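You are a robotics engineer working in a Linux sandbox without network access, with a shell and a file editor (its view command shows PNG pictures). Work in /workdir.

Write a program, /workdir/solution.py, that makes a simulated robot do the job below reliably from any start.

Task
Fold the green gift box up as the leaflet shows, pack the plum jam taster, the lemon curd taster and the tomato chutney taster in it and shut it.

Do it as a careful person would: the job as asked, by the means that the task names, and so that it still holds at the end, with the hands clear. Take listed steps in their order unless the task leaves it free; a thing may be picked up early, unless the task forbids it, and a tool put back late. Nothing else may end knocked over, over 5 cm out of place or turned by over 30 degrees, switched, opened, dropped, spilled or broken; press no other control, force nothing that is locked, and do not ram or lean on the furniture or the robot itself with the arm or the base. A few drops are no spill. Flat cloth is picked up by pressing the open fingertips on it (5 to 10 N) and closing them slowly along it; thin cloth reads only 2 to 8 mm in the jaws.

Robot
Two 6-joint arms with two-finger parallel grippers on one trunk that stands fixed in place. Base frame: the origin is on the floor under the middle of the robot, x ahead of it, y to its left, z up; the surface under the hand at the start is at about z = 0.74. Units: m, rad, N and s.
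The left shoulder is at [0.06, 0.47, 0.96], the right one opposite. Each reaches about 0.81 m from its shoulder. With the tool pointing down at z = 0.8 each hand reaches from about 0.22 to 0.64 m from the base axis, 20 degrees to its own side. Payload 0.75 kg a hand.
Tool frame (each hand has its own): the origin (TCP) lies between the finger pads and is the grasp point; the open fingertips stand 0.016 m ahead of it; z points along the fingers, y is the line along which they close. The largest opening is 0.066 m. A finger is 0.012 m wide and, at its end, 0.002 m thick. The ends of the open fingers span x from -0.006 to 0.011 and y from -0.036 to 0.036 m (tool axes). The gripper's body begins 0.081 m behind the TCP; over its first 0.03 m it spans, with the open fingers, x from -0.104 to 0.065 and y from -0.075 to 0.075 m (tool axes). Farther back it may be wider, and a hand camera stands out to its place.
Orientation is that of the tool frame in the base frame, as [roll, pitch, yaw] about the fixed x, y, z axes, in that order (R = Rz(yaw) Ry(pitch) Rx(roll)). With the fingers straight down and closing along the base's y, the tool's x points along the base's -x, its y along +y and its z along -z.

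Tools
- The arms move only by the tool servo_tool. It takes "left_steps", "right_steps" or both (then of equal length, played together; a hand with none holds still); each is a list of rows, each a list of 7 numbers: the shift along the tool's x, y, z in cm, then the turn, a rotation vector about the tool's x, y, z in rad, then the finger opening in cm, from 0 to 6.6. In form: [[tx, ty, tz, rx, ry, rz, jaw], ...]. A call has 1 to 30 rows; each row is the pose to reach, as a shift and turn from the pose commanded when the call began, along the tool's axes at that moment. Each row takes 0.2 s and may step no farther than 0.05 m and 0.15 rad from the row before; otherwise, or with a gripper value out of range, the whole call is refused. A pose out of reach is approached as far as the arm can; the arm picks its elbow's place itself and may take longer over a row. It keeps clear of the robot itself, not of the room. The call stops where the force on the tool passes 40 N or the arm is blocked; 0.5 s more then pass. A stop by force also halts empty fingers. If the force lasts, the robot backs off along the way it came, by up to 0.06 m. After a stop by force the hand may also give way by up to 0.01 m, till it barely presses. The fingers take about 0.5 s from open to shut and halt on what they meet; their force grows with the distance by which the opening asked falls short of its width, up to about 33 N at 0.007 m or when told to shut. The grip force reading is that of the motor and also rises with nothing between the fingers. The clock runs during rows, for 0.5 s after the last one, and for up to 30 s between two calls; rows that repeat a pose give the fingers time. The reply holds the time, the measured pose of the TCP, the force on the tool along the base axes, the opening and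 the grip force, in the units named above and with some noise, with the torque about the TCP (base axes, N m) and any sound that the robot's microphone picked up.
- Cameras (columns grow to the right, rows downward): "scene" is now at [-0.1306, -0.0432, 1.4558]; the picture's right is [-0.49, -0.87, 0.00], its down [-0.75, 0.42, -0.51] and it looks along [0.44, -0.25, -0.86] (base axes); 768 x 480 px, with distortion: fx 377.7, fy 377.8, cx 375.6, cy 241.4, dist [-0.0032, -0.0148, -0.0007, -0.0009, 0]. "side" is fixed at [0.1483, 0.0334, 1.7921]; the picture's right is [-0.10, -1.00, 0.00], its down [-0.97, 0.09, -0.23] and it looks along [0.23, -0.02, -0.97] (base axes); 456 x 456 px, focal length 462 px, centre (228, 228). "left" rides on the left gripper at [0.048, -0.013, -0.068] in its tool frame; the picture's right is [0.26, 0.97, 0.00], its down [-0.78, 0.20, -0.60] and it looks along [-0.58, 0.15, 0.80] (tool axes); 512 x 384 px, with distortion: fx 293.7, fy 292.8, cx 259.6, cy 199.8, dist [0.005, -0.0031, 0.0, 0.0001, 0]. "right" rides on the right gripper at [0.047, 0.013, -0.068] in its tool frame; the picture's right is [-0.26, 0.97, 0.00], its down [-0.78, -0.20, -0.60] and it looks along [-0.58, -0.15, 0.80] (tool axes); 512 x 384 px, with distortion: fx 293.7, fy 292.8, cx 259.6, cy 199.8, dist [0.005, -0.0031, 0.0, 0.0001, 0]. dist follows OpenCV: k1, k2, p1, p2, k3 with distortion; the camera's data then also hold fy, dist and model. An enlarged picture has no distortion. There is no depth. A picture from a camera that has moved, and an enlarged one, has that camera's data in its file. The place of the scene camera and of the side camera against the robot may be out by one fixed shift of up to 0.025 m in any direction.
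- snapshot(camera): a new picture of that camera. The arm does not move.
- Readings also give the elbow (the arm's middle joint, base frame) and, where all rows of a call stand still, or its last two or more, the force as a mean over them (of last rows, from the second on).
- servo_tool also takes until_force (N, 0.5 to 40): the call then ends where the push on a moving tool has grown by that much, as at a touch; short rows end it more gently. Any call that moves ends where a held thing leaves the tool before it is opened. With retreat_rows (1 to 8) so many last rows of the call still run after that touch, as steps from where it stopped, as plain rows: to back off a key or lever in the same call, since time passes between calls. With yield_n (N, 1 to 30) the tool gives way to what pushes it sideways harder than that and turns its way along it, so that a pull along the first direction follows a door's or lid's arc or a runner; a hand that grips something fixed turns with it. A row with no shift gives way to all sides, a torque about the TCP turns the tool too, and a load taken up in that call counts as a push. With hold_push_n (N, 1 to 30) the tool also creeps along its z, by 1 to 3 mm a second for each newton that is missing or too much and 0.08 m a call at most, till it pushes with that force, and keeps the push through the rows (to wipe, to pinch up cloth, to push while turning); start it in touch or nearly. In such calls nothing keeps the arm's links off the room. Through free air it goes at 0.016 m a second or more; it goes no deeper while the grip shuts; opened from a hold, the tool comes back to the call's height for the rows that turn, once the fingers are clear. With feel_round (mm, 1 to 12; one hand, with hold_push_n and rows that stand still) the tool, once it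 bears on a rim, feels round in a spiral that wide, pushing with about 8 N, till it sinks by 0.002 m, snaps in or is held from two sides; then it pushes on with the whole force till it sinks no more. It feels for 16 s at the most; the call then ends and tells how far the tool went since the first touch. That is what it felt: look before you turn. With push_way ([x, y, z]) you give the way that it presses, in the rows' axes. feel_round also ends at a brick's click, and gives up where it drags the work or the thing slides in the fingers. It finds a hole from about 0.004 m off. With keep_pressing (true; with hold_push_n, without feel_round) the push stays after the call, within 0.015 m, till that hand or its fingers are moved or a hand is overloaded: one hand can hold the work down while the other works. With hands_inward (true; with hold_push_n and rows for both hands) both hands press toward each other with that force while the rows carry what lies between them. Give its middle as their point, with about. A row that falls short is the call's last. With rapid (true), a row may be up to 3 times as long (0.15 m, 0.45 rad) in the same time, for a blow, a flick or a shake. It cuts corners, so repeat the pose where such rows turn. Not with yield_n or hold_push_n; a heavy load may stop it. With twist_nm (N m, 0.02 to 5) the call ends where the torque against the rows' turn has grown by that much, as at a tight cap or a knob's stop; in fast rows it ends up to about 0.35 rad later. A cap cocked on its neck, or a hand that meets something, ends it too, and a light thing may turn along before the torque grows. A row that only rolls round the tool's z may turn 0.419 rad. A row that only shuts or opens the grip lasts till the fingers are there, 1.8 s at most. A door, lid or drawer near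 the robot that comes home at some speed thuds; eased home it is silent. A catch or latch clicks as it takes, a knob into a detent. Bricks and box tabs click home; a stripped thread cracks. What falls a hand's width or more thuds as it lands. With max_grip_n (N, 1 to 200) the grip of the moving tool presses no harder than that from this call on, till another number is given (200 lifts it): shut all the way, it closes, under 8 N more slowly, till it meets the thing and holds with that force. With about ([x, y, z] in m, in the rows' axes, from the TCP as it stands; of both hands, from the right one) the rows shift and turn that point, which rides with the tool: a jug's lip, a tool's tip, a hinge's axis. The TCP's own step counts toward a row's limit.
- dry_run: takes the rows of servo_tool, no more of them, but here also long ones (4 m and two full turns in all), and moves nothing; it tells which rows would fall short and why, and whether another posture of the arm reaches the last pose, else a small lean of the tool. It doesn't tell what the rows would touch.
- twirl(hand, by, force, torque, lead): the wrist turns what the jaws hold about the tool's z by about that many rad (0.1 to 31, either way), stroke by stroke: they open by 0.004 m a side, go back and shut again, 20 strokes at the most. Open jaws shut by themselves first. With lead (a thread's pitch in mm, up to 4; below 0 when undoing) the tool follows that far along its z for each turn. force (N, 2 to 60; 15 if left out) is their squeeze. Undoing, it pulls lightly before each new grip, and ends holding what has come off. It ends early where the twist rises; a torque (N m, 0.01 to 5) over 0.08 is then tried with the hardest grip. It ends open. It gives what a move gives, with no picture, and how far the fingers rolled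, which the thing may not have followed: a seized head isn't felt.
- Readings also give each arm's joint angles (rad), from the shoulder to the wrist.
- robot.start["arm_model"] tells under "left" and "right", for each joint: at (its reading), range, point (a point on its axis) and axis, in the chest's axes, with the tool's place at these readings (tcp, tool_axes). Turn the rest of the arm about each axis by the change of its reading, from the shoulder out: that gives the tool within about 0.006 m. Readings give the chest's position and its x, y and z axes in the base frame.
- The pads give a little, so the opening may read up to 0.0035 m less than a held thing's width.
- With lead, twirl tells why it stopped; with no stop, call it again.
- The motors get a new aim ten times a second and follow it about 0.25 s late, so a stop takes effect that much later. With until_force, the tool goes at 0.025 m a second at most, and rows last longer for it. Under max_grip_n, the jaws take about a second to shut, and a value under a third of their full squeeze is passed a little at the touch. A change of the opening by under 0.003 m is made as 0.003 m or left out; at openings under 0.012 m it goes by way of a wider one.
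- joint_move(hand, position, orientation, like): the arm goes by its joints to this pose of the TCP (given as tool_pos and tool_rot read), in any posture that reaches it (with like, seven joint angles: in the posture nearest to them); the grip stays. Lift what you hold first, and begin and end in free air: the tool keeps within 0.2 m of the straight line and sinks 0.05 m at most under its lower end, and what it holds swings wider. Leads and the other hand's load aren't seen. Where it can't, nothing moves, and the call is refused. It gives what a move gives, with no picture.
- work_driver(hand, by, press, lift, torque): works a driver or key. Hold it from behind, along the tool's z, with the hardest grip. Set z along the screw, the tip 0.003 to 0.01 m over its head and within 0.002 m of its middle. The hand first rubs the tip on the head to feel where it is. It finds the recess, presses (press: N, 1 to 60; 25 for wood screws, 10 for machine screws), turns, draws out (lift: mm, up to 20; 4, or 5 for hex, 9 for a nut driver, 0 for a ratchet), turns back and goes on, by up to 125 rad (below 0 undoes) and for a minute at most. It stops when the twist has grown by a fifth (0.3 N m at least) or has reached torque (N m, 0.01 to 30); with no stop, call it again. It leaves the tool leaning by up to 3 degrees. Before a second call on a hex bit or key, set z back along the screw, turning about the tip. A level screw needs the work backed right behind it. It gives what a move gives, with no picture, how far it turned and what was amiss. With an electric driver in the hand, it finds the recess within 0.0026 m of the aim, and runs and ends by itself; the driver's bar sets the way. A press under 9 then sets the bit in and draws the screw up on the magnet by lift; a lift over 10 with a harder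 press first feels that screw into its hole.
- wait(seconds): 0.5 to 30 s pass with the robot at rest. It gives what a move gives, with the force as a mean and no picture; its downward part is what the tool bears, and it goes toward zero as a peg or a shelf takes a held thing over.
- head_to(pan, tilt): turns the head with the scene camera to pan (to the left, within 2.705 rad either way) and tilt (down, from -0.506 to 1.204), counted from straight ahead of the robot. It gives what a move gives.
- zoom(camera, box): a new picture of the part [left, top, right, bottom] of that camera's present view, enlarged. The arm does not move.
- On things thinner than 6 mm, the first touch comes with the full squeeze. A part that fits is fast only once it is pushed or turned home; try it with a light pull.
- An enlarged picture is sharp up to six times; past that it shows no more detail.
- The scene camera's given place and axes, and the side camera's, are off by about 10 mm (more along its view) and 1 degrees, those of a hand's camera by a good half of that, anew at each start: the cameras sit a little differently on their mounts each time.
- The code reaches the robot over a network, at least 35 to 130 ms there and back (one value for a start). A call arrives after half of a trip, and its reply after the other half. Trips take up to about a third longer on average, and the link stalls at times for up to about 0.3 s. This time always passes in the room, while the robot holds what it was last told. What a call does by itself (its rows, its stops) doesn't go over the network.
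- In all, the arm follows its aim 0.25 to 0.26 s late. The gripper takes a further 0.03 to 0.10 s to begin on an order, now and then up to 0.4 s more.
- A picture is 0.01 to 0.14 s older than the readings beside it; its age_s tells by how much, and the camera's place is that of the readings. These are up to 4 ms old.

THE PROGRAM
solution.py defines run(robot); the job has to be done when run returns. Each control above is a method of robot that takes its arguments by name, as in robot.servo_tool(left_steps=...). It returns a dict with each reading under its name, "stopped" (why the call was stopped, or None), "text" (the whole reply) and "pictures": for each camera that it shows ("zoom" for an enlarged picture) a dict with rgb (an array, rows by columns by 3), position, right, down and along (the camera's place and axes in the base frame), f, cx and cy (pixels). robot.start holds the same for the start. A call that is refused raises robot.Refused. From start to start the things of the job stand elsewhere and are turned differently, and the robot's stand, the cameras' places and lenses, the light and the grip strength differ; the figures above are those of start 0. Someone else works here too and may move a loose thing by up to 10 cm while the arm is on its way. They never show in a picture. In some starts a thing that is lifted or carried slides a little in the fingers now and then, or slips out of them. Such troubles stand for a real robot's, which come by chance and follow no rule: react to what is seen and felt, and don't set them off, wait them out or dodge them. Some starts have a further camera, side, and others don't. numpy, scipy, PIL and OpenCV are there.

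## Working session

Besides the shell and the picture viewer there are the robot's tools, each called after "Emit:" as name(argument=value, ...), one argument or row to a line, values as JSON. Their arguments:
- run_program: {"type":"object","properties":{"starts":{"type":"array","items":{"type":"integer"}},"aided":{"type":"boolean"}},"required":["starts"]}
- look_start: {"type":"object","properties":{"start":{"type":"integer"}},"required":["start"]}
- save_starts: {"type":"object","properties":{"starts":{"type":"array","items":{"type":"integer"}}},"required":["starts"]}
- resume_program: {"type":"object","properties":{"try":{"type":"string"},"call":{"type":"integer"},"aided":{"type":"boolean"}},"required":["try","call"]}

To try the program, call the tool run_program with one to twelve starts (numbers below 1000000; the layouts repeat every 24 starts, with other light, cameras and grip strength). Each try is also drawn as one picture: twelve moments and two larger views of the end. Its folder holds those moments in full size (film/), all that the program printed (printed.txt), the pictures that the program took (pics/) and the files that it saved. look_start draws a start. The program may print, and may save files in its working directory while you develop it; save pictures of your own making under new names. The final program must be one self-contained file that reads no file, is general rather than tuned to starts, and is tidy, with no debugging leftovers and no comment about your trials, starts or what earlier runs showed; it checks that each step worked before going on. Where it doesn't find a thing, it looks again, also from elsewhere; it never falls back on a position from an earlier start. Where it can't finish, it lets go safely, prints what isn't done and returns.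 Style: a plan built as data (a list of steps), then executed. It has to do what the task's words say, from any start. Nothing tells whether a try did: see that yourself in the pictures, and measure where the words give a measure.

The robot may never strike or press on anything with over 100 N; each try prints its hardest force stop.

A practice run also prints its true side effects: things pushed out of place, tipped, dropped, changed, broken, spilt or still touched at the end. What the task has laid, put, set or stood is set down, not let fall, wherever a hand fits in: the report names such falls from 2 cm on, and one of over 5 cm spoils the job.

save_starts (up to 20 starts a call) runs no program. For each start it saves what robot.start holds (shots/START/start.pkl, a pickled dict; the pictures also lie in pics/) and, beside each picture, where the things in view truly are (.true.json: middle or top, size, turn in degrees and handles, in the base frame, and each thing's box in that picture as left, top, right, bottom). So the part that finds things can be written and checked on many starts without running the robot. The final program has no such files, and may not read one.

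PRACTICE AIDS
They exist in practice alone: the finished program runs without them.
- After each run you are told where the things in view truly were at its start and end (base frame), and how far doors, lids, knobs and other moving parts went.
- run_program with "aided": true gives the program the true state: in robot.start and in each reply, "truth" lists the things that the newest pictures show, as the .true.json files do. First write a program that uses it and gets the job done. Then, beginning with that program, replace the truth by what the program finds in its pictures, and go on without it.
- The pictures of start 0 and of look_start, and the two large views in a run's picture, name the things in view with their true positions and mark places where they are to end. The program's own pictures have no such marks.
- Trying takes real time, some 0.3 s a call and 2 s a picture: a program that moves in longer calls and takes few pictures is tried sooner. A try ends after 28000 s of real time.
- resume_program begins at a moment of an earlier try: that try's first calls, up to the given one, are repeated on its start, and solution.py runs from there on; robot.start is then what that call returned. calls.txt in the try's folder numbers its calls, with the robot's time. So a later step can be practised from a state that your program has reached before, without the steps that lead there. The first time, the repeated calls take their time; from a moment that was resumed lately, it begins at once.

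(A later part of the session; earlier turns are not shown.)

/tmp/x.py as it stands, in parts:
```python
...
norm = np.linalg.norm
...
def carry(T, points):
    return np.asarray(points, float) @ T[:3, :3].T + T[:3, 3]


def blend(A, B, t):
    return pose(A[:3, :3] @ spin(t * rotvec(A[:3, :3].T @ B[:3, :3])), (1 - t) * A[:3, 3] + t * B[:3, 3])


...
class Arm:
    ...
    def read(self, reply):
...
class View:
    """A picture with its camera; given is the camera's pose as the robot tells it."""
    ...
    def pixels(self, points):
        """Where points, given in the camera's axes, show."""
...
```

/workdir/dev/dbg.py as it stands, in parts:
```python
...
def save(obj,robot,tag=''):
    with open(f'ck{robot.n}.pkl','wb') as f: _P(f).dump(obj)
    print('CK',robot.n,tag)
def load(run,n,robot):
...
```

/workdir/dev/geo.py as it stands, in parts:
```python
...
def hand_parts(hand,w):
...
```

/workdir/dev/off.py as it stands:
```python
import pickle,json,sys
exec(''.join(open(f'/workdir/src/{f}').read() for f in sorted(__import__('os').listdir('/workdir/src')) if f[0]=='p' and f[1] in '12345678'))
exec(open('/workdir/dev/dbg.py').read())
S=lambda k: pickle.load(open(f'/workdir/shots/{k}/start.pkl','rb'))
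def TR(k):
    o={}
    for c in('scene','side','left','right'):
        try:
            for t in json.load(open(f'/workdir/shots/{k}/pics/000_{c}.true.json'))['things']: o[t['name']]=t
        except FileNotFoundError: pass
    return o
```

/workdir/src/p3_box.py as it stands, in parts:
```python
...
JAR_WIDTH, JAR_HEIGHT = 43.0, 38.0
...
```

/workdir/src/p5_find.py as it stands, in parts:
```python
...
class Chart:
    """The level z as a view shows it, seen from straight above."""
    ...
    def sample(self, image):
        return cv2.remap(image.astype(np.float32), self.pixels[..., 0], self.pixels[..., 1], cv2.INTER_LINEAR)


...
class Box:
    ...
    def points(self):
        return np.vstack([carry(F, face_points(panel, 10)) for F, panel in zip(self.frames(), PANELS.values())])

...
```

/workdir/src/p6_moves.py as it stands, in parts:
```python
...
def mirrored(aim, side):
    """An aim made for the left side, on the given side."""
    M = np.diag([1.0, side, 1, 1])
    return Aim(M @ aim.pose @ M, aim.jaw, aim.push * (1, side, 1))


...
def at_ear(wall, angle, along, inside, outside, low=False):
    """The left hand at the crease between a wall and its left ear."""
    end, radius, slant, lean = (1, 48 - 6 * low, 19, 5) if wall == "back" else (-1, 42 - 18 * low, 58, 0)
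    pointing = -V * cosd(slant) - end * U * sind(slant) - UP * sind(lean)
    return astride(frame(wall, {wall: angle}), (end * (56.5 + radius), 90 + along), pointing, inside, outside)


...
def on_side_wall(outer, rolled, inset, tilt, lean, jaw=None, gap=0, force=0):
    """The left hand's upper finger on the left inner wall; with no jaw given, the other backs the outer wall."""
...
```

```bash
cd /workdir; python3 - <<'E'
exec(open('/workdir/dev/off.py').read())
T=TR(0)
for n,t in T.items():
    if 'now' not in t: print(n,{k:v for k,v in t.items() if k not in('name','box')})
print([n for n,t in T.items() if 'now' in t])
for k in range(24):
    T=TR(k); b=T['green gift box']
    tr=[t for n,t in T.items() if 'tray' in n and 'meat' not in n]
    lf=[t for n,t in T.items() if 'leaflet' in n]
    print(k,'box',np.round(np.array(b['centre'][:2])*1000),b['yaw']+90,'tray',[(np.round(np.array(t['centre'][:2])*1000),t.get('yaw')) for t in tr],'leaf',[(np.round(np.array(t['centre'][:2])*1000),t.get('yaw')) for t in lf], 'side' in S(k)['pictures'], [n for n,t in T.items() if 'now' not in t and n not in('green gift box',) and 'taster' not in n and 'leaflet' not in n and 'meat' not in n])
E
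ls runs | tail -5; ls runs/085_start0; cat dev/geo.py | head -60
```

```text
green gift box {'centre': [0.322, 0.047, 0.741], 'size': [0.186, 0.113, 0.003], 'yaw': -105.0, 'tilt': 0, 'foot_top_z': [0.74, 0.743]}
plum jam taster {'centre': [0.404, -0.336, 0.764], 'size': [0.043, 0.043, 0.038], 'yaw': 13.0, 'tilt': 0, 'foot_top_z': [0.745, 0.783]}
green gift box inside {'top': [0.326, 0.046, 0.743], 'size': [0.142, 0.086], 'yaw': -105.0}
lemon curd taster {'centre': [0.39, -0.274, 0.764], 'size': [0.043, 0.043, 0.038], 'yaw': 13.0, 'tilt': 0, 'foot_top_z': [0.745, 0.783]}
tomato chutney taster {'centre': [0.376, -0.213, 0.764], 'size': [0.043, 0.043, 0.038], 'yaw': 13.0, 'tilt': 0, 'foot_top_z': [0.745, 0.783]}
taster tray {'centre': [0.39, -0.274, 0.746], 'size': [0.11, 0.2, 0.012], 'yaw': 13.0, 'tilt': 0, 'foot_top_z': [0.74, 0.752]}
['green gift box back wall', 'green gift box right back ear', 'green gift box right outer wall', 'green gift box right wall top', 'green gift box front wall', 'green gift box lid', 'green gift box right front ear', 'green gift box right lid wing', 'green gift box right inner wall', 'green gift box left back ear']
0 box [322.  47.] -15.0 tray [(array([ 390., -274.]), 13.0)] leaf [] True ['green gift box inside']
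1 box [363. 147.] 32.0 tray [] leaf [] True ['green gift box inside']
2 box [369.  -8.] -30.0 tray [(array([ 341., -323.]), 73.0)] leaf [] True ['green gift box inside']
3 box [287.  39.] 11.0 tray [] leaf [] True ['green gift box inside']
4 box [352. 186.] 6.0 tray [(array([ 420., -236.]), -140.0)] leaf [] True ['green gift box inside']
5 box [329. 187.] 24.0 tray [] leaf [] True ['green gift box inside']
6 box [403. 189.] 28.0 tray [] leaf [] True ['green gift box inside']
7 box [297. 111.] 10.0 tray [(array([ 392., -228.]), 160.0)] leaf [] True ['green gift box inside']
8 box [367.  19.] -38.0 tray [(array([ 357., -322.]), -131.0)] leaf [] True ['green gift box inside']
9 box [268. 207.] -14.0 tray [(array([ 398., -225.]), -89.0)] leaf [] True ['green gift box inside']
10 box [320. 215.] 29.0 tray [(array([ 287., -143.]), -23.0)] leaf [] True ['green gift box inside']
11 box [306. 100.] 33.0 tray [(array([ 405., -233.]), 82.0)] leaf [] True ['green gift box inside']
12 box [297. 208.] -6.0 tray [(array([ 300., -177.]), 77.0)] leaf [] True ['green gift box inside']
13 box [348. 190.] -16.0 tray [(array([ 318., -158.]), -61.0)] leaf [] True ['green gift box inside']
14 box [360. 194.] -19.0 tray [(array([ 440., -187.]), -128.0)] leaf [] True ['green gift box inside']
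15 box [275.  -5.] -26.0 tray [] leaf [] True ['green gift box inside']
16 box [287. 163.] -10.0 tray [] leaf [] True ['green gift box inside']
17 box [381. 233.] -2.0 tray [(array([ 476., -147.]), 13.0)] leaf [] True ['green gift box inside']
18 box [302.  93.] 13.0 tray [(array([ 337., -302.]), -102.0)] leaf [] True ['green gift box inside']
19 box [388. 267.] 22.0 tray [] leaf [] True ['green gift box inside']
20 box [320. 133.] 18.0 tray [(array([ 347., -274.]), 71.0)] leaf [] True ['green gift box inside']
21 box [374. 273.] -16.0 tray [(array([ 423., -145.]), 3.0)] leaf [] True ['green gift box inside']
22 box [342. 209.] 6.0 tray [(array([ 393., -226.]), 102.0)] leaf [] True ['green gift box inside']
23 box [353.  77.] 16.0 tray [] leaf [] True ['green gift box inside']
081_start0
082_start0
083_start0
084_start0
085_start0
calls.txt
film
film.png
pics
printed.txt
snap878_shut.pkl
solution.py
exec(open('/workdir/dev/off.py').read())
from scipy.spatial import cKDTree
def boxpts(x0,x1,y0,y1,z0,z1,step=6):
    g=[np.linspace(a,b,max(2,int(abs(b-a)/step)+1)) for a,b in((x0,x1),(y0,y1),(z0,z1))]
    return np.stack(np.meshgrid(*g),-1).reshape(-1,3)
def hand_parts(hand,w):
    P={}
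    for sg,n in((1,'f+'),(-1,'f-')):
        L=[]
        for dd in np.r_[np.arange(0,30,1.5),np.arange(30,62,3.)]:
            xs=np.linspace(-1.6-0.35*dd,8.15+0.21*dd,5+int(dd/6)); ys=np.linspace(w/2+0.09*dd,w/2+2.15+0.42*dd,2+int(dd/8))
            L+=[(x,sg*y,16-dd) for x in xs for y in ys]
        L=np.array(L); P[n]=L[L[:,2]<10]; P['t'+n[1]]=L[L[:,2]>=10]
        P['b'+n[1]]=boxpts(-24,24,sg*(w/2+5),sg*(w/2+27),-44,-72,4)
    P['rail']=boxpts(-12,12,-75,75,-72,-85,4)
    P['body']=boxpts(-35,35,-40,40,-81,-200,6)
    P['d405']=np.r_[boxpts(-104,-62,-21,21,-81,-115,4),boxpts(-70,-30,-15,15,-95,-120,5)]
    s=-1 if hand=='left' else 1
    P['cube']=np.r_[boxpts(40,65,s*13-10,s*13+10,-68,-92,4),boxpts(20,50,s*13-4,s*13+4,-80,-95,5)]
    return P
def panel_dist(name,angles,pts):
    """distance of box-frame points to a panel (negative inside)"""
    p=carry(inv(frame(name,angles)),pts); o=PANELS[name].outline
    dz=np.abs(p[:,2]-1.5)-1.5
    a,b=o,np.roll(o,-1,0); e=b-a
    t=np.clip(((p[:,None,:2]-a)*e).sum(-1)/(e*e).sum(-1),0,1)
    de=norm(p[:,None,:2]-(a+t[...,None]*e),axis=-1).min(1); de=np.where(within(o,p),-de,de)
    return np.where((de<0)&(dz<0),np.maximum(de,dz),np.hypot(np.maximum(de,0),np.maximum(dz,0)))
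def ab(n): return ''.join(w[0] for w in n.split()) if ' ' in n else n
def clash(hand,T,w,angles,B,lim=6,leaf=575,other=None):
    """T in base frame"""
    out=[]
    for part,P in hand_parts(hand,w).items():
        W=carry(T,P); L=carry(inv(B),W); D={}
        for n in PANELS: D[ab(n)]=panel_dist(n,angles,L).min()
        D['table']=W[:,2].min()-TABLE
        D['slab']=np.maximum(W[:,0]-177,W[:,2]-833).min()
        D['leaf']=(leaf+0.25*(W[:,2]-TABLE)-W[:,0]).min()
        if other is not None: D['hand']=other.query(W)[0].min()-8
        hit=[f'{k}{v:.0f}' for k,v in D.items() if v<(lim if part[0]!='t' else 0.5)]
        if hit: out.append(part+':'+','.join(hit))
    return ' '.join(out)
def cloud(hand,T,w): return cKDTree(np.vstack([carry(T,P) for P in hand_parts(hand,w).values()]))
_arms={h:Arm(h,S(0)) for h in HANDS}
def check(hand,seq,B,other=None,lim=6,leaf=575):
    """seq of (tag, Aim, angles)"""
    arm=_arms[hand]; q=None; w=66; prev=None
    for tag,aim,ang in seq:
        w=aim.jaw if aim.jaw is not None else w
        if q is None: q=arm.posture([a.pose for _,a,_ in seq[[x[0] for x in seq].index(tag):]])
        else:
            for t in np.linspace(0.1,1,10):
                q=arm.reach(blend(prev,aim.pose,t),q) if q is not None else None
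        prev=aim.pose
        print(f'{tag:>8}',np.round(tip_of(inv(B)@aim.pose)).astype(int),'q',None if q is None else ' '.join(f'{a:.1f}' for a in q),clash(hand,aim.pose,w,ang,B,lim,leaf,other))
def draw(items,angles,B,eye=(-330,330,330),size=420,at=(0,20,60)):
    """items: (hand,T,w); returns image"""
    eye=np.array(eye,float); z=unit(np.array(at)-eye); x=unit(np.cross(z,(0,0,1.))); y=np.cross(z,x); R=np.array([x,y,z]); sc=size/420
    img=np.full((size,size,3),235,np.uint8); zb=np.full((size,size),1e9)
    def splat(P,col):
```

View /workdir/start0/pics/000_scene.png

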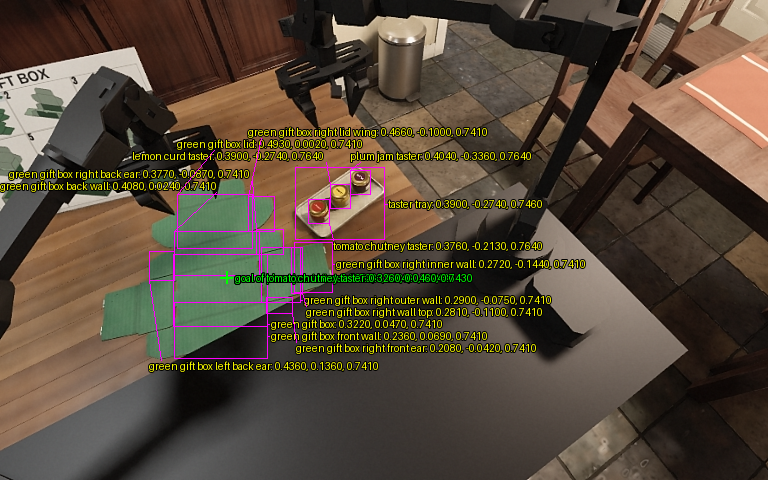

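```bash
cd /workdir; cat > dev/t33.py <<'E'
exec(open('/workdir/dev/geo.py').read())
N=('plum jam taster','lemon curd taster','tomato chutney taster')
J={}
for k in range(24):
    T=TR(k); J[k]=[np.array(T[n]['centre'][:2])*1000 for n in N if n in T]
    print(k,[tuple(int(c) for c in j) for j in J[k]],end=' | ' if k%2==0 else '\n')
pickle.dump(J,open('/tmp/J.pkl','wb'))
def low(hand,aims,zmax=50):
    P=[]
    for a,b in zip(aims,aims[1:]+aims[-1:]):
        for t in(0,.5):
            T=blend(a.pose,b.pose,t)
            P+=[carry(T,p) for p in hand_parts(hand,a.jaw).values()]
    P=np.vstack(P); return P[P[:,2]<zmax]
A=lambda lean,*L: [mirrored(on_side_wall(*s[:4],lean,*s[4:]),-1) for s in L]
for name,aims in dict(first=A(0,(0,20,14,42,0,24),(0,20,14,42,0)),up=A(0,(15,24,16,45,0),(35,28,16,45,10),(55,34,16,45,35),(75,45,18,45,55),(80,52,18,45,58)),back=A(0,(60,36,18,45,40),(45,22,18,45,30,12)),
   roll=A(33,(45,22,18,45,30,14),(55,34,16,45,35),(75,45,18,45,55),(84,62,18,45,58),(88,80,20,35),(90,100,20,25)),
   fe=[mirrored(at_ear('front',82,*s),-1) for s in((70,44,22,1),(46,44,22,1),(44,78,-12,1),(6,108,-42,1),(60,106,-40,1),(58,24,20))],
   be=[mirrored(at_ear('back',76,*s),-1) for s in((70,44,22,1),(46,44,22,1),(44,78,-12,1),(6,108,-42,1),(60,106,-40,1),(58,24,20))]).items():
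    P=low('right',aims); P=P[P[:,1]<-160]
    print(name,*( (np.round(P.min(0)),np.round(P.max(0))) if len(P) else ('clear',)))
E
python3 dev/t33.py
```

```text
0 [(404, -336), (390, -274), (376, -213)] | 1 [(500, -157), (475, -215), (450, -273)]
2 [(401, -341), (341, -323), (280, -305)] | 3 [(383, -381), (401, -321), (419, -261)]
4 [(379, -187), (420, -236), (460, -284)] | 5 [(514, -200), (451, -202), (388, -204)]
6 [(619, -212), (563, -183), (507, -154)] | 7 [(414, -169), (392, -228), (371, -287)]
8 [(309, -282), (357, -322), (405, -363)] | 9 [(335, -226), (398, -225), (461, -224)]
10 [(262, -201), (287, -143), (312, -86)] | 11 [(467, -242), (405, -233), (343, -225)]
12 [(361, -191), (300, -177), (239, -163)] | 13 [(263, -189), (318, -158), (372, -127)]
14 [(390, -149), (440, -187), (490, -226)] | 15 [(410, -322), (350, -303), (290, -284)]
16 [(338, -117), (356, -177), (374, -238)] | 17 [(490, -208), (476, -147), (461, -85)]
18 [(275, -290), (337, -302), (399, -315)] | 19 [(338, -82), (395, -109), (452, -136)]
20 [(407, -294), (347, -274), (287, -254)] | 21 [(426, -208), (423, -145), (420, -82)]
22 [(454, -212), (393, -226), (331, -239)] | 23 [(374, -285), (434, -267), (495, -250)]
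first [ -16. -368.    6.] [  32. -219.   50.]
up [  -4. -229.   41.] [  17. -205.   50.]
back clear
roll clear
fe [-107. -196.   19.] [  52. -160.   50.]
be [ -43. -289.   17.] [ 113. -160.   50.]
```

```bash
cd /workdir; cat > dev/t34.py <<'E'
exec(open('/workdir/dev/off.py').read())
from PIL import Image
J=pickle.load(open('/tmp/J.pkl','rb')); T=[]
for k in range(24):
    v=View(S(k)['pictures']['scene']); p=J[k][1]; c=Chart(v,783,p-105,p+105,1.0)
    im=np.dstack([c.sample(v.rgb[...,i]) for i in range(3)])[:210,:210]
    T.append(np.ascontiguousarray(np.uint8(im).transpose(1,0,2)[::-1,::-1]))
Image.fromarray(np.vstack([np.hstack(T[i:i+6]) for i in range(0,24,6)])).save('/tmp/m.png')
E
python3 dev/t34.py
```

```text
(no output)
```

View /tmp/m.png

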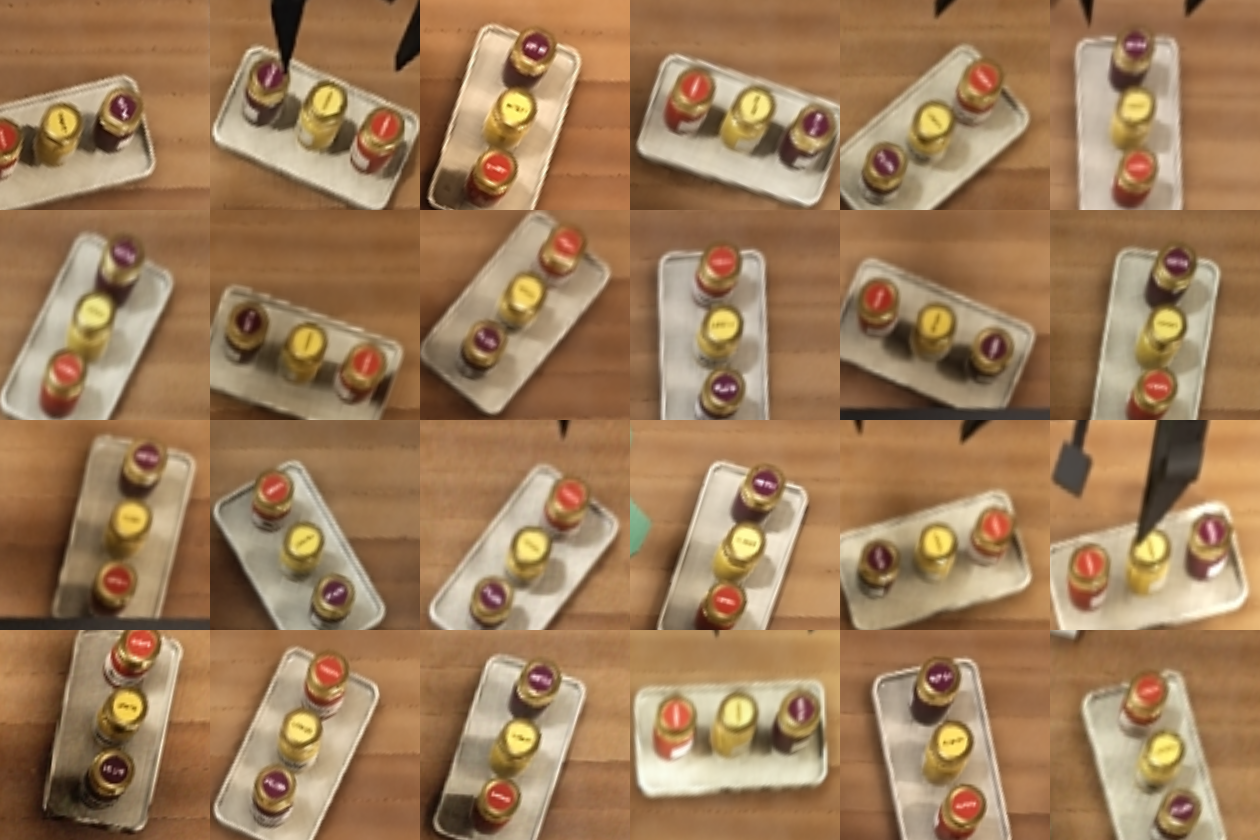

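```bash
cd /workdir; cat > dev/t35.py <<'E'
exec(open('/workdir/dev/off.py').read())
J=pickle.load(open('/tmp/J.pkl','rb'))
LABELS={'plum jam':((0,-1,1),0),'lemon curd':((0,1,-1),1),'tomato chutney':((1,-1,-1),0)}
def find_jar(view,name,low,high,z,step):
    chart=Chart(view,z,low,high,step); rgb=chart.sample(view.smooth)
    w,ab=LABELS[name]
    ch=rgb@np.float32(w)/((rgb.sum(-1) if not ab else cv2.blur(rgb.sum(-1),(int(45/step),)*2))+40)
    n=int(21/step); r=step*np.hypot(*np.mgrid[-n:n+1,-n:n+1])
    disc,ring=(r>8)&(r<13),(r>15)&(r<19.5)
    D=cv2.filter2D(ch,-1,np.float32(disc/disc.sum())); R=cv2.filter2D(ch,-1,np.float32(ring/ring.sum()))
    sc=np.minimum(D-R,D-(0.2 if ab else 0))
    i=np.unravel_index(sc.argmax(),sc.shape); p=chart.points[i]
    far=norm(chart.points-p,axis=-1)>30
    return p,sc[i],sc[far].max(),D[i],R[i]
for cam in('scene','right'):
  for k in range(24):
    v=View(S(k)['pictures'][cam]); o=[find_jar(v,n,(180,-500),(720,0),783,1.0) for n in LABELS]
    E=np.array([x[0][:2] for x in o])-J[k]; m=np.median(E,0)
    print(cam[0],k,np.round(m),np.round(norm(E-m,axis=1)),' '.join(f'{x[1]:.2f}/{x[2]:.2f}({x[3]:.2f})' for x in o))
E
python3 dev/t35.py
```

```text
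s 0 [-19.  42.] [379.   0.   2.] -0.02/-0.02(-0.02) 0.03/-0.07(0.23) 0.20/0.01(0.20)
s 1 [  4. -13.] [237.   1.   0.] 0.01/0.00(0.01) -0.00/-0.05(0.20) 0.13/0.03(0.13)
s 2 [-3.  9.] [3. 0. 0.] -0.02/-0.02(-0.02) 0.02/-0.06(0.22) 0.20/0.07(0.20)
s 3 [ -3. -20.] [344.   0.   2.] -0.00/-0.00(-0.00) -0.03/-0.05(0.17) 0.11/0.03(0.11)
s 4 [-14.   8.] [328.   3.   0.] -0.02/-0.02(-0.02) 0.01/-0.06(0.21) 0.10/0.02(0.10)
s 5 [-2. 18.] [364.   0.   3.] 0.01/0.01(0.01) -0.02/-0.07(0.18) 0.06/0.02(0.06)
s 6 [1. 8.] [478.   2.   0.] 0.00/0.00(0.00) -0.03/-0.05(0.17) 0.05/0.04(0.05)
s 7 [-27.   6.] [455.   3.   0.] -0.04/-0.04(-0.04) 0.04/-0.06(0.24) 0.13/0.05(0.13)
s 8 [22. -2.] [307.   0.   2.] -0.01/-0.01(-0.01) 0.01/-0.05(0.21) 0.09/0.04(0.09)
s 9 [-10.  11.] [280.   0.   0.] 0.01/0.01(0.01) 0.01/-0.09(0.21) 0.10/0.02(0.10)
s 10 [-9.  9.] [459.   0.   0.] -0.01/-0.01(-0.01) 0.04/-0.06(0.24) 0.16/-0.02(0.16)
s 11 [-10. -12.] [374.   1.   0.] -0.01/-0.01(-0.01) 0.01/-0.05(0.21) 0.10/0.03(0.10)
s 12 [  6. -27.] [328.   0.   1.] -0.01/-0.01(-0.01) 0.04/-0.06(0.24) 0.16/0.04(0.16)
s 13 [-17.   9.] [476.   1.   1.] -0.00/-0.00(-0.00) 0.02/-0.07(0.22) 0.07/0.01(0.07)
s 14 [-21.  -7.] [327.   2.   0.] 0.00/0.00(0.00) -0.02/-0.06(0.18) 0.07/0.01(0.07)
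s 15 [-16. -11.] [447.   1.   0.] -0.00/-0.00(-0.00) -0.04/-0.05(0.16) 0.15/0.04(0.15)
s 16 [-19.   7.] [399.   0.   2.] -0.01/-0.01(-0.01) 0.02/-0.06(0.22) 0.09/0.02(0.09)
s 17 [-25.   2.] [389.   1.   1.] -0.01/-0.02(-0.01) -0.03/-0.05(0.17) 0.08/0.01(0.08)
s 18 [ 27. -22.] [217.   0.   4.] -0.01/-0.02(-0.01) 0.06/-0.06(0.26) 0.13/0.05(0.13)
s 19 [ 7. 12.] [381.   0.   1.] -0.00/-0.01(-0.00) -0.01/-0.07(0.19) 0.13/-0.02(0.13)
s 20 [-3.  4.] [349.   0.   1.] 0.00/0.00(0.00) 0.00/-0.07(0.20) 0.13/0.01(0.13)
s 21 [ 3. -5.] [301.   9.  18.] 0.00/0.00(0.00) -0.04/-0.04(0.16) 0.04/0.00(0.04)
s 22 [-7. -9.] [3. 1. 2.] 0.00/-0.00(0.00) 0.03/-0.06(0.23) 0.14/0.05(0.14)
s 23 [-16. -13.] [382.   3.   0.] -0.01/-0.02(-0.01) -0.00/-0.06(0.20) 0.07/0.02(0.07)
r 0 [ 3. -9.] [3. 0. 3.] 0.02/0.00(0.02) 0.09/-0.04(0.29) 0.24/0.01(0.24)
r 1 [-6. -7.] [320.   1.   0.] 0.00/0.00(0.00) 0.03/-0.05(0.23) 0.22/0.03(0.22)
r 2 [80.  3.] [101. 294.  90.] 0.01/0.00(0.01) -0.06/-0.06(0.14) 0.00/0.00(0.00)
r 3 [ -2. -22.] [  2.   2. 169.] 0.00/0.00(0.00) -0.04/-0.06(0.16) 0.00/0.00(0.00)
r 4 [  9. -14.] [1. 0. 4.] 0.03/0.00(0.03) 0.06/-0.06(0.26) 0.20/0.03(0.20)
r 5 [  5. -11.] [7. 0. 5.] 0.03/0.00(0.03) 0.02/-0.08(0.22) 0.14/0.06(0.14)
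r 6 [ -45. -269.] [74. 44. 38.] 0.00/0.00(0.00) -0.04/-0.08(0.16) 0.04/0.03(0.04)
r 7 [-15.   8.] [ 10.   3. 389.] 0.01/0.00(0.01) 0.01/-0.06(0.21) 0.03/0.02(0.03)
r 8 [  4. -17.] [1. 0. 1.] 0.00/0.00(0.00) 0.03/-0.04(0.23) 0.19/0.02(0.19)
r 9 [ -6. -10.] [4. 0. 3.] 0.04/0.00(0.04) 0.04/-0.07(0.24) 0.20/0.02(0.20)
r 10 [8. 3.] [98.  1.  2.] 0.00/0.00(0.00) 0.08/-0.07(0.28) 0.23/0.00(0.23)
r 11 [ 28. -80.] [80. 83. 24.] 0.01/0.00(0.01) -0.08/-0.08(0.12) 0.00/0.00(0.00)
r 12 [ 2. -7.] [  2.   0. 382.] 0.01/0.00(0.01) 0.08/-0.06(0.28) 0.05/0.04(0.05)
r 13 [-14.   6.] [39.  0.  5.] 0.00/0.00(0.00) 0.07/-0.06(0.27) 0.16/0.01(0.16)
r 14 [-1. -1.] [2. 0. 4.] 0.01/0.00(0.01) 0.01/-0.06(0.21) 0.18/0.00(0.18)
r 15 [6. 6.] [4. 0. 2.] 0.04/0.00(0.04) -0.06/-0.09(0.14) 0.07/0.01(0.07)
r 16 [ 40. -29.] [205.   0.   7.] 0.00/0.00(0.00) 0.08/-0.05(0.28) 0.19/0.06(0.22)
r 17 [-11.   3.] [1. 0. 2.] 0.01/0.00(0.01) 0.03/-0.06(0.23) 0.19/0.02(0.19)
r 18 [40. 22.] [157. 162.  48.] 0.00/0.00(0.00) -0.07/-0.07(0.13) 0.00/0.00(0.00)
r 19 [ 6. -1.] [2. 0. 3.] 0.02/0.00(0.02) 0.05/-0.06(0.25) 0.20/0.03(0.20)
r 20 [-7. -6.] [  0.   4. 149.] 0.06/0.01(0.06) 0.06/-0.09(0.26) 0.00/0.00(0.00)
r 21 [-9.  1.] [2. 0. 2.] 0.00/0.00(0.00) 0.03/-0.05(0.23) 0.15/0.01(0.15)
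r 22 [ 5. -7.] [1. 0. 0.] 0.05/0.00(0.05) 0.04/-0.07(0.24) 0.14/0.05(0.14)
r 23 [-12.  -3.] [1. 0. 1.] 0.02/0.00(0.02) 0.03/-0.05(0.23) 0.17/0.06(0.17)
```

```bash
cd /workdir; cat > dev/t35.py <<'E'
exec(open('/workdir/dev/off.py').read())
J=pickle.load(open('/tmp/J.pkl','rb'))
np.set_printoptions(precision=2)
LABELS={'plum jam':(0.15,-0.75,0.6),'lemon curd':(0.15,0.85,-1),'tomato chutney':(1,-0.9,-0.1)}
def maps(view,low,high,z,step):
    chart=Chart(view,z,low,high,step); L=np.log(chart.sample(view.smooth)+15)
    n=int(21/step); r=step*np.hypot(*np.mgrid[-n:n+1,-n:n+1])
    disc,ring=(r>7)&(r<13),(r>15)&(r<19.5)
    return chart,[cv2.filter2D(L,-1,np.float32(k/k.sum())) for k in(disc,ring)]
F={}
for cam in('scene','right'):
  for k in range(24):
    v=View(S(k)['pictures'][cam]); chart,(D,R)=maps(v,(180,-500),(720,0),783,1.0); X=D-R
    sc=[X@np.array(w) for w in((0,-1,1),(0.5,1,-1),(1,-1,0))]
    best=(-9,)
    idx=[np.round(j-chart.low).astype(int) for j in J[k]]
    tot=sum(np.pad(cv2.dilate(s,np.ones((5,5))),50)[i[1]:i[1]+101,i[0]:i[0]+101] for s,i in zip(sc,idx)); dy,dx=np.array(np.unravel_index(tot.argmax(),tot.shape))-50
    for n,s,i in zip(LABELS,sc,idx):
        y,x=i[1]+dy,i[0]+dx; w=s[max(0,y-3):y+4,max(0,x-3):x+4]; a,b=np.unravel_index(w.argmax(),w.shape); y,x=y-3+a,x-3+b
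        px=chart.pixels[y,x]
        if 30<px[0]<v.rgb.shape[1]-30 and 30<px[1]<v.rgb.shape[0]-30: F.setdefault((cam,n),[]).append(np.r_[X[y,x],D[y,x,0]-D[y,x,1],D[y,x,2]-D[y,x,1],R[y,x,0]-R[y,x,1],R[y,x,2]-R[y,x,1]])
for k,v in F.items():
    v=np.array(v); print(k,len(v)); print('  p10',np.percentile(v,10,0),'\n  med',np.median(v,0),'\n  p90',np.percentile(v,90,0))
E
python3 dev/t35.py
```

```text
('scene', 'plum jam') 24
  p10 [-0.28 -0.51 -0.28  0.38 -0.17  0.19 -0.44] 
  med [-0.18 -0.38 -0.07  0.43 -0.06  0.23 -0.38] 
  p90 [-0.1  -0.28 -0.    0.5  -0.02  0.25 -0.33]
('scene', 'lemon curd') 24
  p10 [ 0.23  0.26  0.09  0.08 -0.73  0.12 -0.55] 
  med [ 0.28  0.32  0.19  0.12 -0.6   0.15 -0.45] 
  p90 [ 0.32  0.37  0.25  0.17 -0.48  0.19 -0.39]
('scene', 'tomato chutney') 24
  p10 [ 0.1  -0.34 -0.28  0.6  -0.38  0.26 -0.48] 
  med [ 0.15 -0.23 -0.14  0.68 -0.34  0.29 -0.43] 
  p90 [ 0.19 -0.15 -0.04  0.76 -0.3   0.33 -0.39]
('right', 'plum jam') 18
  p10 [-0.31 -0.63 -0.08  0.39 -0.02  0.15 -0.54] 
  med [-0.23 -0.55  0.01  0.5   0.07  0.2  -0.46] 
  p90 [-0.07 -0.36  0.14  0.61  0.16  0.27 -0.38]
('right', 'lemon curd') 17
  p10 [ 0.28  0.32  0.09  0.08 -0.82  0.13 -0.61] 
  med [ 0.43  0.48  0.33  0.12 -0.69  0.19 -0.54] 
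  p90 [ 0.5   0.57  0.43  0.18 -0.55  0.22 -0.39]
('right', 'tomato chutney') 16
  p10 [ 0.15 -0.44 -0.23  0.68 -0.33  0.16 -0.54] 
  med [ 0.29 -0.3  -0.09  0.84 -0.28  0.25 -0.52] 
  p90 [ 0.36 -0.21  0.04  0.89 -0.2   0.31 -0.36]
```

```bash
cd /workdir; cat >> src/p5_find.py <<'E'


# For each jar, in logarithms of red, green and blue: its lid's label against the gold round it, and the label's hue
LABELS = {"plum jam": ((-0.2, -0.47, -0.03), (0.31, -0.16, -0.16)),
          "lemon curd": ((0.35, 0.4, 0.25), (0.3, 0.18, -0.47)),
          "tomato chutney": ((0.22, -0.27, -0.12), (0.61, -0.15, -0.46))}


def find_jar(view, name, low, high, foot):
    """Where between low and high the jar stands on the level foot, or None."""
    chart = Chart(view, foot + JAR_HEIGHT, low, high, 1.0)
    colour = np.log(chart.sample(view.smooth) + 15)
    contrast, hue = map(np.float32, LABELS[name])
    y, x = np.mgrid[-20:21, -20:21]
    radius, sector = np.hypot(x, y), np.floor(np.arctan2(y, x) * 3 / np.pi) % 6
    label, gold = (8 < radius) & (radius < 13.2), (14.8 < radius) & (radius < 19)

    def mean(image, part):
        return cv2.filter2D(image, -1, np.float32(part / part.sum()))

    likeness = colour @ contrast / (contrast @ contrast)
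    steps = np.array([mean(likeness, label & (sector == i)) - mean(likeness, gold & (sector == i)) for i in range(6)])
    off_hue = norm(mean(colour - colour.mean(-1, keepdims=True), label) - hue, axis=-1)
    score = steps.mean(0) - steps.std(0) - (off_hue / 0.35) ** 2
    if score.max() < 0.1:
        return None
    near = norm(chart.points - chart.points.reshape(-1, 3)[score.argmax()], axis=-1) < 5
    weights = np.maximum(steps.mean(0)[near] - 0.85 * steps.mean(0)[near].max(), 0)
    return weights @ chart.points[near] / weights.sum() - (0, 0, JAR_HEIGHT)
E
cat > dev/t35.py <<'E'
exec(open('/workdir/dev/off.py').read())
src=open('/workdir/src/p5_find.py').read(); src=src[src.index('def find_jar'):].replace("    if score.max() < 0.1:","    far=norm(chart.points - chart.points.reshape(-1, 3)[score.argmax()], axis=-1) >25; LOG.append((score.max(),score[far].max()))\n    if score.max() < -9:"); LOG=[]; exec(src)
J=pickle.load(open('/tmp/J.pkl','rb'))
for k in range(24):
  out=f'{k:2}'
  for cam in('scene','right'):
    v=View(S(k)['pictures'][cam]); LOG.clear(); o=[find_jar(v,n,(180,-500),(720,0),745) for n in LABELS]
    E=np.array([x[:2] for x in o])-J[k]; ok=np.array([l[0]>0.1 for l in LOG]); m=np.median(E[ok],0) if ok.any() else 0
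    out+=' | '+' '.join(f'{e:.0f}:{a:.2f}/{b:.2f}' for e,(a,b) in zip(norm(E-m,axis=1),LOG))
  print(out)
E
time python3 dev/t35.py 2>&1 | grep -v Warn
```

```text
 0 | 1:0.68/0.62 2:0.79/-0.20 3:0.90/-0.32 | 3:0.77/0.28 1:0.55/-0.18 4:0.67/-0.48
 1 | 43:0.56/0.26 2:0.90/0.04 0:0.72/-0.44 | 2:0.52/0.41 0:1.37/0.15 1:0.85/-0.24
 2 | 2:0.50/0.37 1:0.86/-0.08 0:0.71/0.24 | 297:0.06/-0.14 0:0.58/-0.01 229:-0.60/-0.62
 3 | 1:0.76/0.30 2:0.60/-0.11 0:0.56/-0.31 | 5:0.62/0.37 17:0.04/-0.21 5:0.46/-0.40
 4 | 0:0.43/0.39 1:0.92/-0.04 3:0.35/-0.46 | 2:0.92/0.29 0:1.03/-0.16 3:0.88/-0.49
 5 | 82:0.52/0.51 2:0.60/-0.05 3:0.38/-0.30 | 8:0.35/0.29 0:1.14/-0.28 6:0.74/-0.28
 6 | 377:0.74/0.67 39:0.52/-0.12 0:0.22/0.13 | 366:0.04/-0.18 283:-0.30/-0.46 334:-0.38/-0.47
 7 | 337:0.40/0.28 5:0.67/-0.11 0:0.67/-0.06 | 0:0.69/0.17 47:-0.11/-0.16 243:-0.46/-0.52
 8 | 1:0.50/0.32 2:0.74/0.14 1:0.33/-0.40 | 232:0.33/0.12 0:0.80/-0.22 3:0.82/-0.45
 9 | 264:0.53/0.39 0:0.85/-0.18 3:0.46/-0.54 | 4:0.66/0.31 0:1.15/-0.32 1:0.69/-0.53
10 | 2:0.80/0.38 2:0.58/-0.01 0:0.61/-0.35 | 3:0.70/0.43 3:0.57/-0.19 3:0.87/-0.54
11 | 38:0.65/0.47 1:0.98/-0.15 1:0.55/0.30 | 104:-0.06/-0.15 367:-0.19/-0.23 348:-0.85/-0.87
12 | 2:0.40/0.29 2:0.75/-0.18 1:0.93/-0.45 | 4:1.13/0.21 4:0.53/-0.14 384:-0.43/-0.54
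13 | 4:0.79/0.40 4:0.90/0.10 1:0.46/-0.60 | 250:0.76/0.41 1:0.64/-0.08 6:0.93/-0.69
14 | 211:0.67/0.47 2:0.79/0.02 2:0.27/-0.52 | 2:0.57/0.25 0:0.95/-0.11 4:0.64/-0.55
15 | 246:0.74/0.55 1:0.64/-0.24 2:0.70/0.17 | 176:0.93/0.36 211:-0.31/-0.33 176:0.59/-0.64
16 | 3:0.60/0.45 1:0.70/0.15 3:0.23/-0.14 | 6:0.62/0.23 0:0.73/-0.06 8:0.42/-0.23
17 | 221:0.67/0.58 2:0.57/0.04 0:0.40/-0.38 | 37:0.66/0.39 0:1.59/0.03 3:0.65/-0.40
18 | 2:0.86/0.37 0:1.06/-0.19 4:0.32/-0.08 | 0:0.15/-0.03 143:0.09/-0.18 58:-0.51/-0.56
19 | 0:0.80/0.35 2:0.99/0.03 1:0.49/-0.56 | 2:1.07/0.14 0:0.95/-0.16 4:0.82/-0.52
20 | 340:0.80/0.51 1:0.94/-0.24 2:0.68/-0.52 | 106:1.02/0.57 106:0.37/-0.28 435:-0.71/-0.72
21 | 1:0.50/0.34 1:0.46/0.05 4:0.07/-0.69 | 40:0.89/0.74 0:1.34/-0.06 1:0.61/-0.30
22 | 33:0.82/0.79 1:0.93/0.27 4:0.61/-0.12 | 1:0.71/0.36 1:0.88/-0.19 0:0.84/-0.36
23 | 3:0.56/0.37 4:0.59/-0.16 2:0.38/-0.46 | 1:0.69/0.28 2:0.95/0.05 1:0.61/-0.36
real	0m30.085s
user	0m28.793s
sys	0m1.692s
```

```bash
cd /workdir; python3 - <<'E'
s=open('src/p5_find.py').read(); s=s[:s.index("# For each jar")]
s+='''# The label on each jar's lid: its warmth and redness, and the weights of brightness, warmth and redness
# by which it stands out from the gold round it
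LABELS = {"plum jam": ((0.23, 0.24), (0, 0, 2.8)),
          "lemon curd": ((0.38, -0.27), (2.0, 0, -2.2)),
          "tomato chutney": ((0.54, 0.23), (0, 0.8, 2.3))}
SHADES = np.float32([(1 / 3, 1 / 3, 1 / 3), (0.5, 0, -0.5), (0.5, -1, 0.5)])


def find_jar(view, name, low, high, foot):
    """Where between low and high the jar stands on the level foot, or None."""
    chart = Chart(view, foot + JAR_HEIGHT, low, high, 1.0)
    shades = np.log(chart.sample(view.smooth) + 15) @ SHADES.T
    hue, weights = map(np.float32, LABELS[name])
    y, x = np.mgrid[-20:21, -20:21]
    radius, sector = np.hypot(x, y), np.floor(np.arctan2(y, x) * 3 / np.pi) % 6
    label, gold = (8 < radius) & (radius < 13.2), (14.8 < radius) & (radius < 19)

    def mean(image, part):
        return cv2.filter2D(image, -1, np.float32(part / part.sum()))

    likeness = shades @ weights
    steps = np.array([mean(likeness, label & (sector == i)) - mean(likeness, gold & (sector == i)) for i in range(6)])
    score = steps.mean(0) - steps.std(0) - norm((mean(shades[..., 1:], label) - hue) / 0.25, axis=-1) ** 2
    if score.max() < 0.1:
        return None
    near = norm(chart.points - chart.points.reshape(-1, 3)[score.argmax()], axis=-1) < 5
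    peak = np.maximum(steps.mean(0)[near] - 0.85 * steps.mean(0)[near].max(), 0)
    return peak @ chart.points[near] / peak.sum() - (0, 0, JAR_HEIGHT)
'''
open('src/p5_find.py','w').write(s)
E
time python3 dev/t35.py 2>&1 | grep -v Warn
```

```text
 0 | 1:0.41/-0.67 0:0.66/-0.41 2:0.65/-0.65 | 3:0.95/-0.75 0:0.53/-0.69 3:0.97/-0.74
 1 | 1:0.47/-0.66 0:0.66/-0.14 1:0.40/-0.67 | 1:0.79/-0.79 0:1.02/-0.36 2:0.71/-0.17
 2 | 2:0.59/-0.78 0:0.75/-0.36 1:0.64/-0.17 | 0:0.19/-0.80 378:-0.50/-0.88 422:-1.32/-1.33
 3 | 1:0.45/-0.46 0:0.37/-0.06 1:0.40/-0.99 | 0:0.68/0.16 5:-0.11/-0.63 9:-0.09/-1.11
 4 | 1:0.51/-0.75 1:0.69/-0.48 2:0.33/-0.87 | 2:1.04/-0.68 0:0.89/-0.62 3:0.86/-0.81
 5 | 3:0.25/-0.44 1:0.40/-0.40 2:0.16/-0.99 | 6:0.75/-0.20 0:0.93/-0.66 6:0.85/-1.02
 6 | 1:0.32/-0.29 0:0.29/-0.14 3:0.20/-0.49 | 369:-0.41/-0.42 283:-1.41/-1.46 351:-0.62/-0.71
 7 | 2:-0.56/-0.91 1:0.56/-0.31 1:0.24/-0.57 | 0:0.57/-0.75 4:-0.38/-0.72 126:-0.91/-1.12
 8 | 1:0.18/-0.75 1:0.59/-0.61 1:0.19/-0.92 | 3:-0.58/-0.65 1:0.74/-0.82 1:0.97/-1.04
 9 | 1:0.55/-0.45 0:0.68/-0.61 0:0.43/-1.05 | 3:0.88/-0.54 0:0.99/-0.97 3:0.93/-1.29
10 | 1:0.09/-0.61 0:0.52/-0.52 0:0.51/-0.74 | 2:0.61/-0.59 0:0.53/-0.78 4:0.93/-0.95
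11 | 1:0.48/-0.58 1:0.72/-0.20 1:0.50/-0.81 | 10:-0.63/-0.97 211:-0.72/-0.75 370:-1.78/-1.80
12 | 2:0.15/-0.74 0:0.63/-0.41 1:0.44/-0.74 | 3:0.97/-0.85 3:0.49/-0.55 125:-0.55/-1.11
13 | 3:0.33/-0.55 0:0.76/-0.57 2:0.26/-1.19 | 125:-0.21/-0.83 2:0.59/-0.75 2:1.04/-1.37
14 | 1:0.47/-0.55 0:0.56/-0.62 1:0.22/-1.09 | 2:0.71/-0.74 0:0.81/-0.69 3:0.93/-1.22
15 | 2:0.63/-0.63 0:0.33/-0.21 1:0.64/-0.87 | 2:0.79/0.30 0:-0.36/-0.82 2:0.50/-1.37
16 | 4:-0.11/-0.75 1:0.63/-0.39 1:0.18/-0.58 | 6:0.77/-0.66 0:0.57/-0.49 7:0.65/-0.10
17 | 3:0.44/-0.58 0:0.35/-0.11 1:0.22/-0.78 | 2:0.77/-0.56 0:1.27/-0.38 2:0.85/-0.45
18 | 2:0.30/-0.61 0:0.83/-0.49 1:0.52/-0.30 | 269:-0.86/-0.90 240:-0.74/-0.77 265:-1.36/-1.37
19 | 0:0.67/-0.79 1:0.71/-0.68 0:0.51/-0.61 | 2:0.93/-0.68 0:0.83/-0.76 3:0.84/-0.86
20 | 1:0.57/-0.61 0:0.71/-0.38 0:0.61/-1.05 | 2:0.87/-0.83 2:0.37/-0.77 348:-1.36/-1.39
21 | 0:0.28/-0.53 0:0.19/-0.19 1:0.01/-1.01 | 3:1.03/-0.36 0:1.08/-0.50 2:0.98/-0.02
22 | 3:0.66/-0.53 1:0.76/-0.26 2:0.64/-0.75 | 1:0.99/-0.04 1:0.80/-0.85 0:0.93/-0.81
23 | 1:0.07/-0.81 0:0.47/-0.37 3:0.08/-1.15 | 2:0.90/-0.44 1:0.80/-0.76 1:0.94/-0.98
real	0m28.095s
user	0m26.920s
sys	0m1.602s
```

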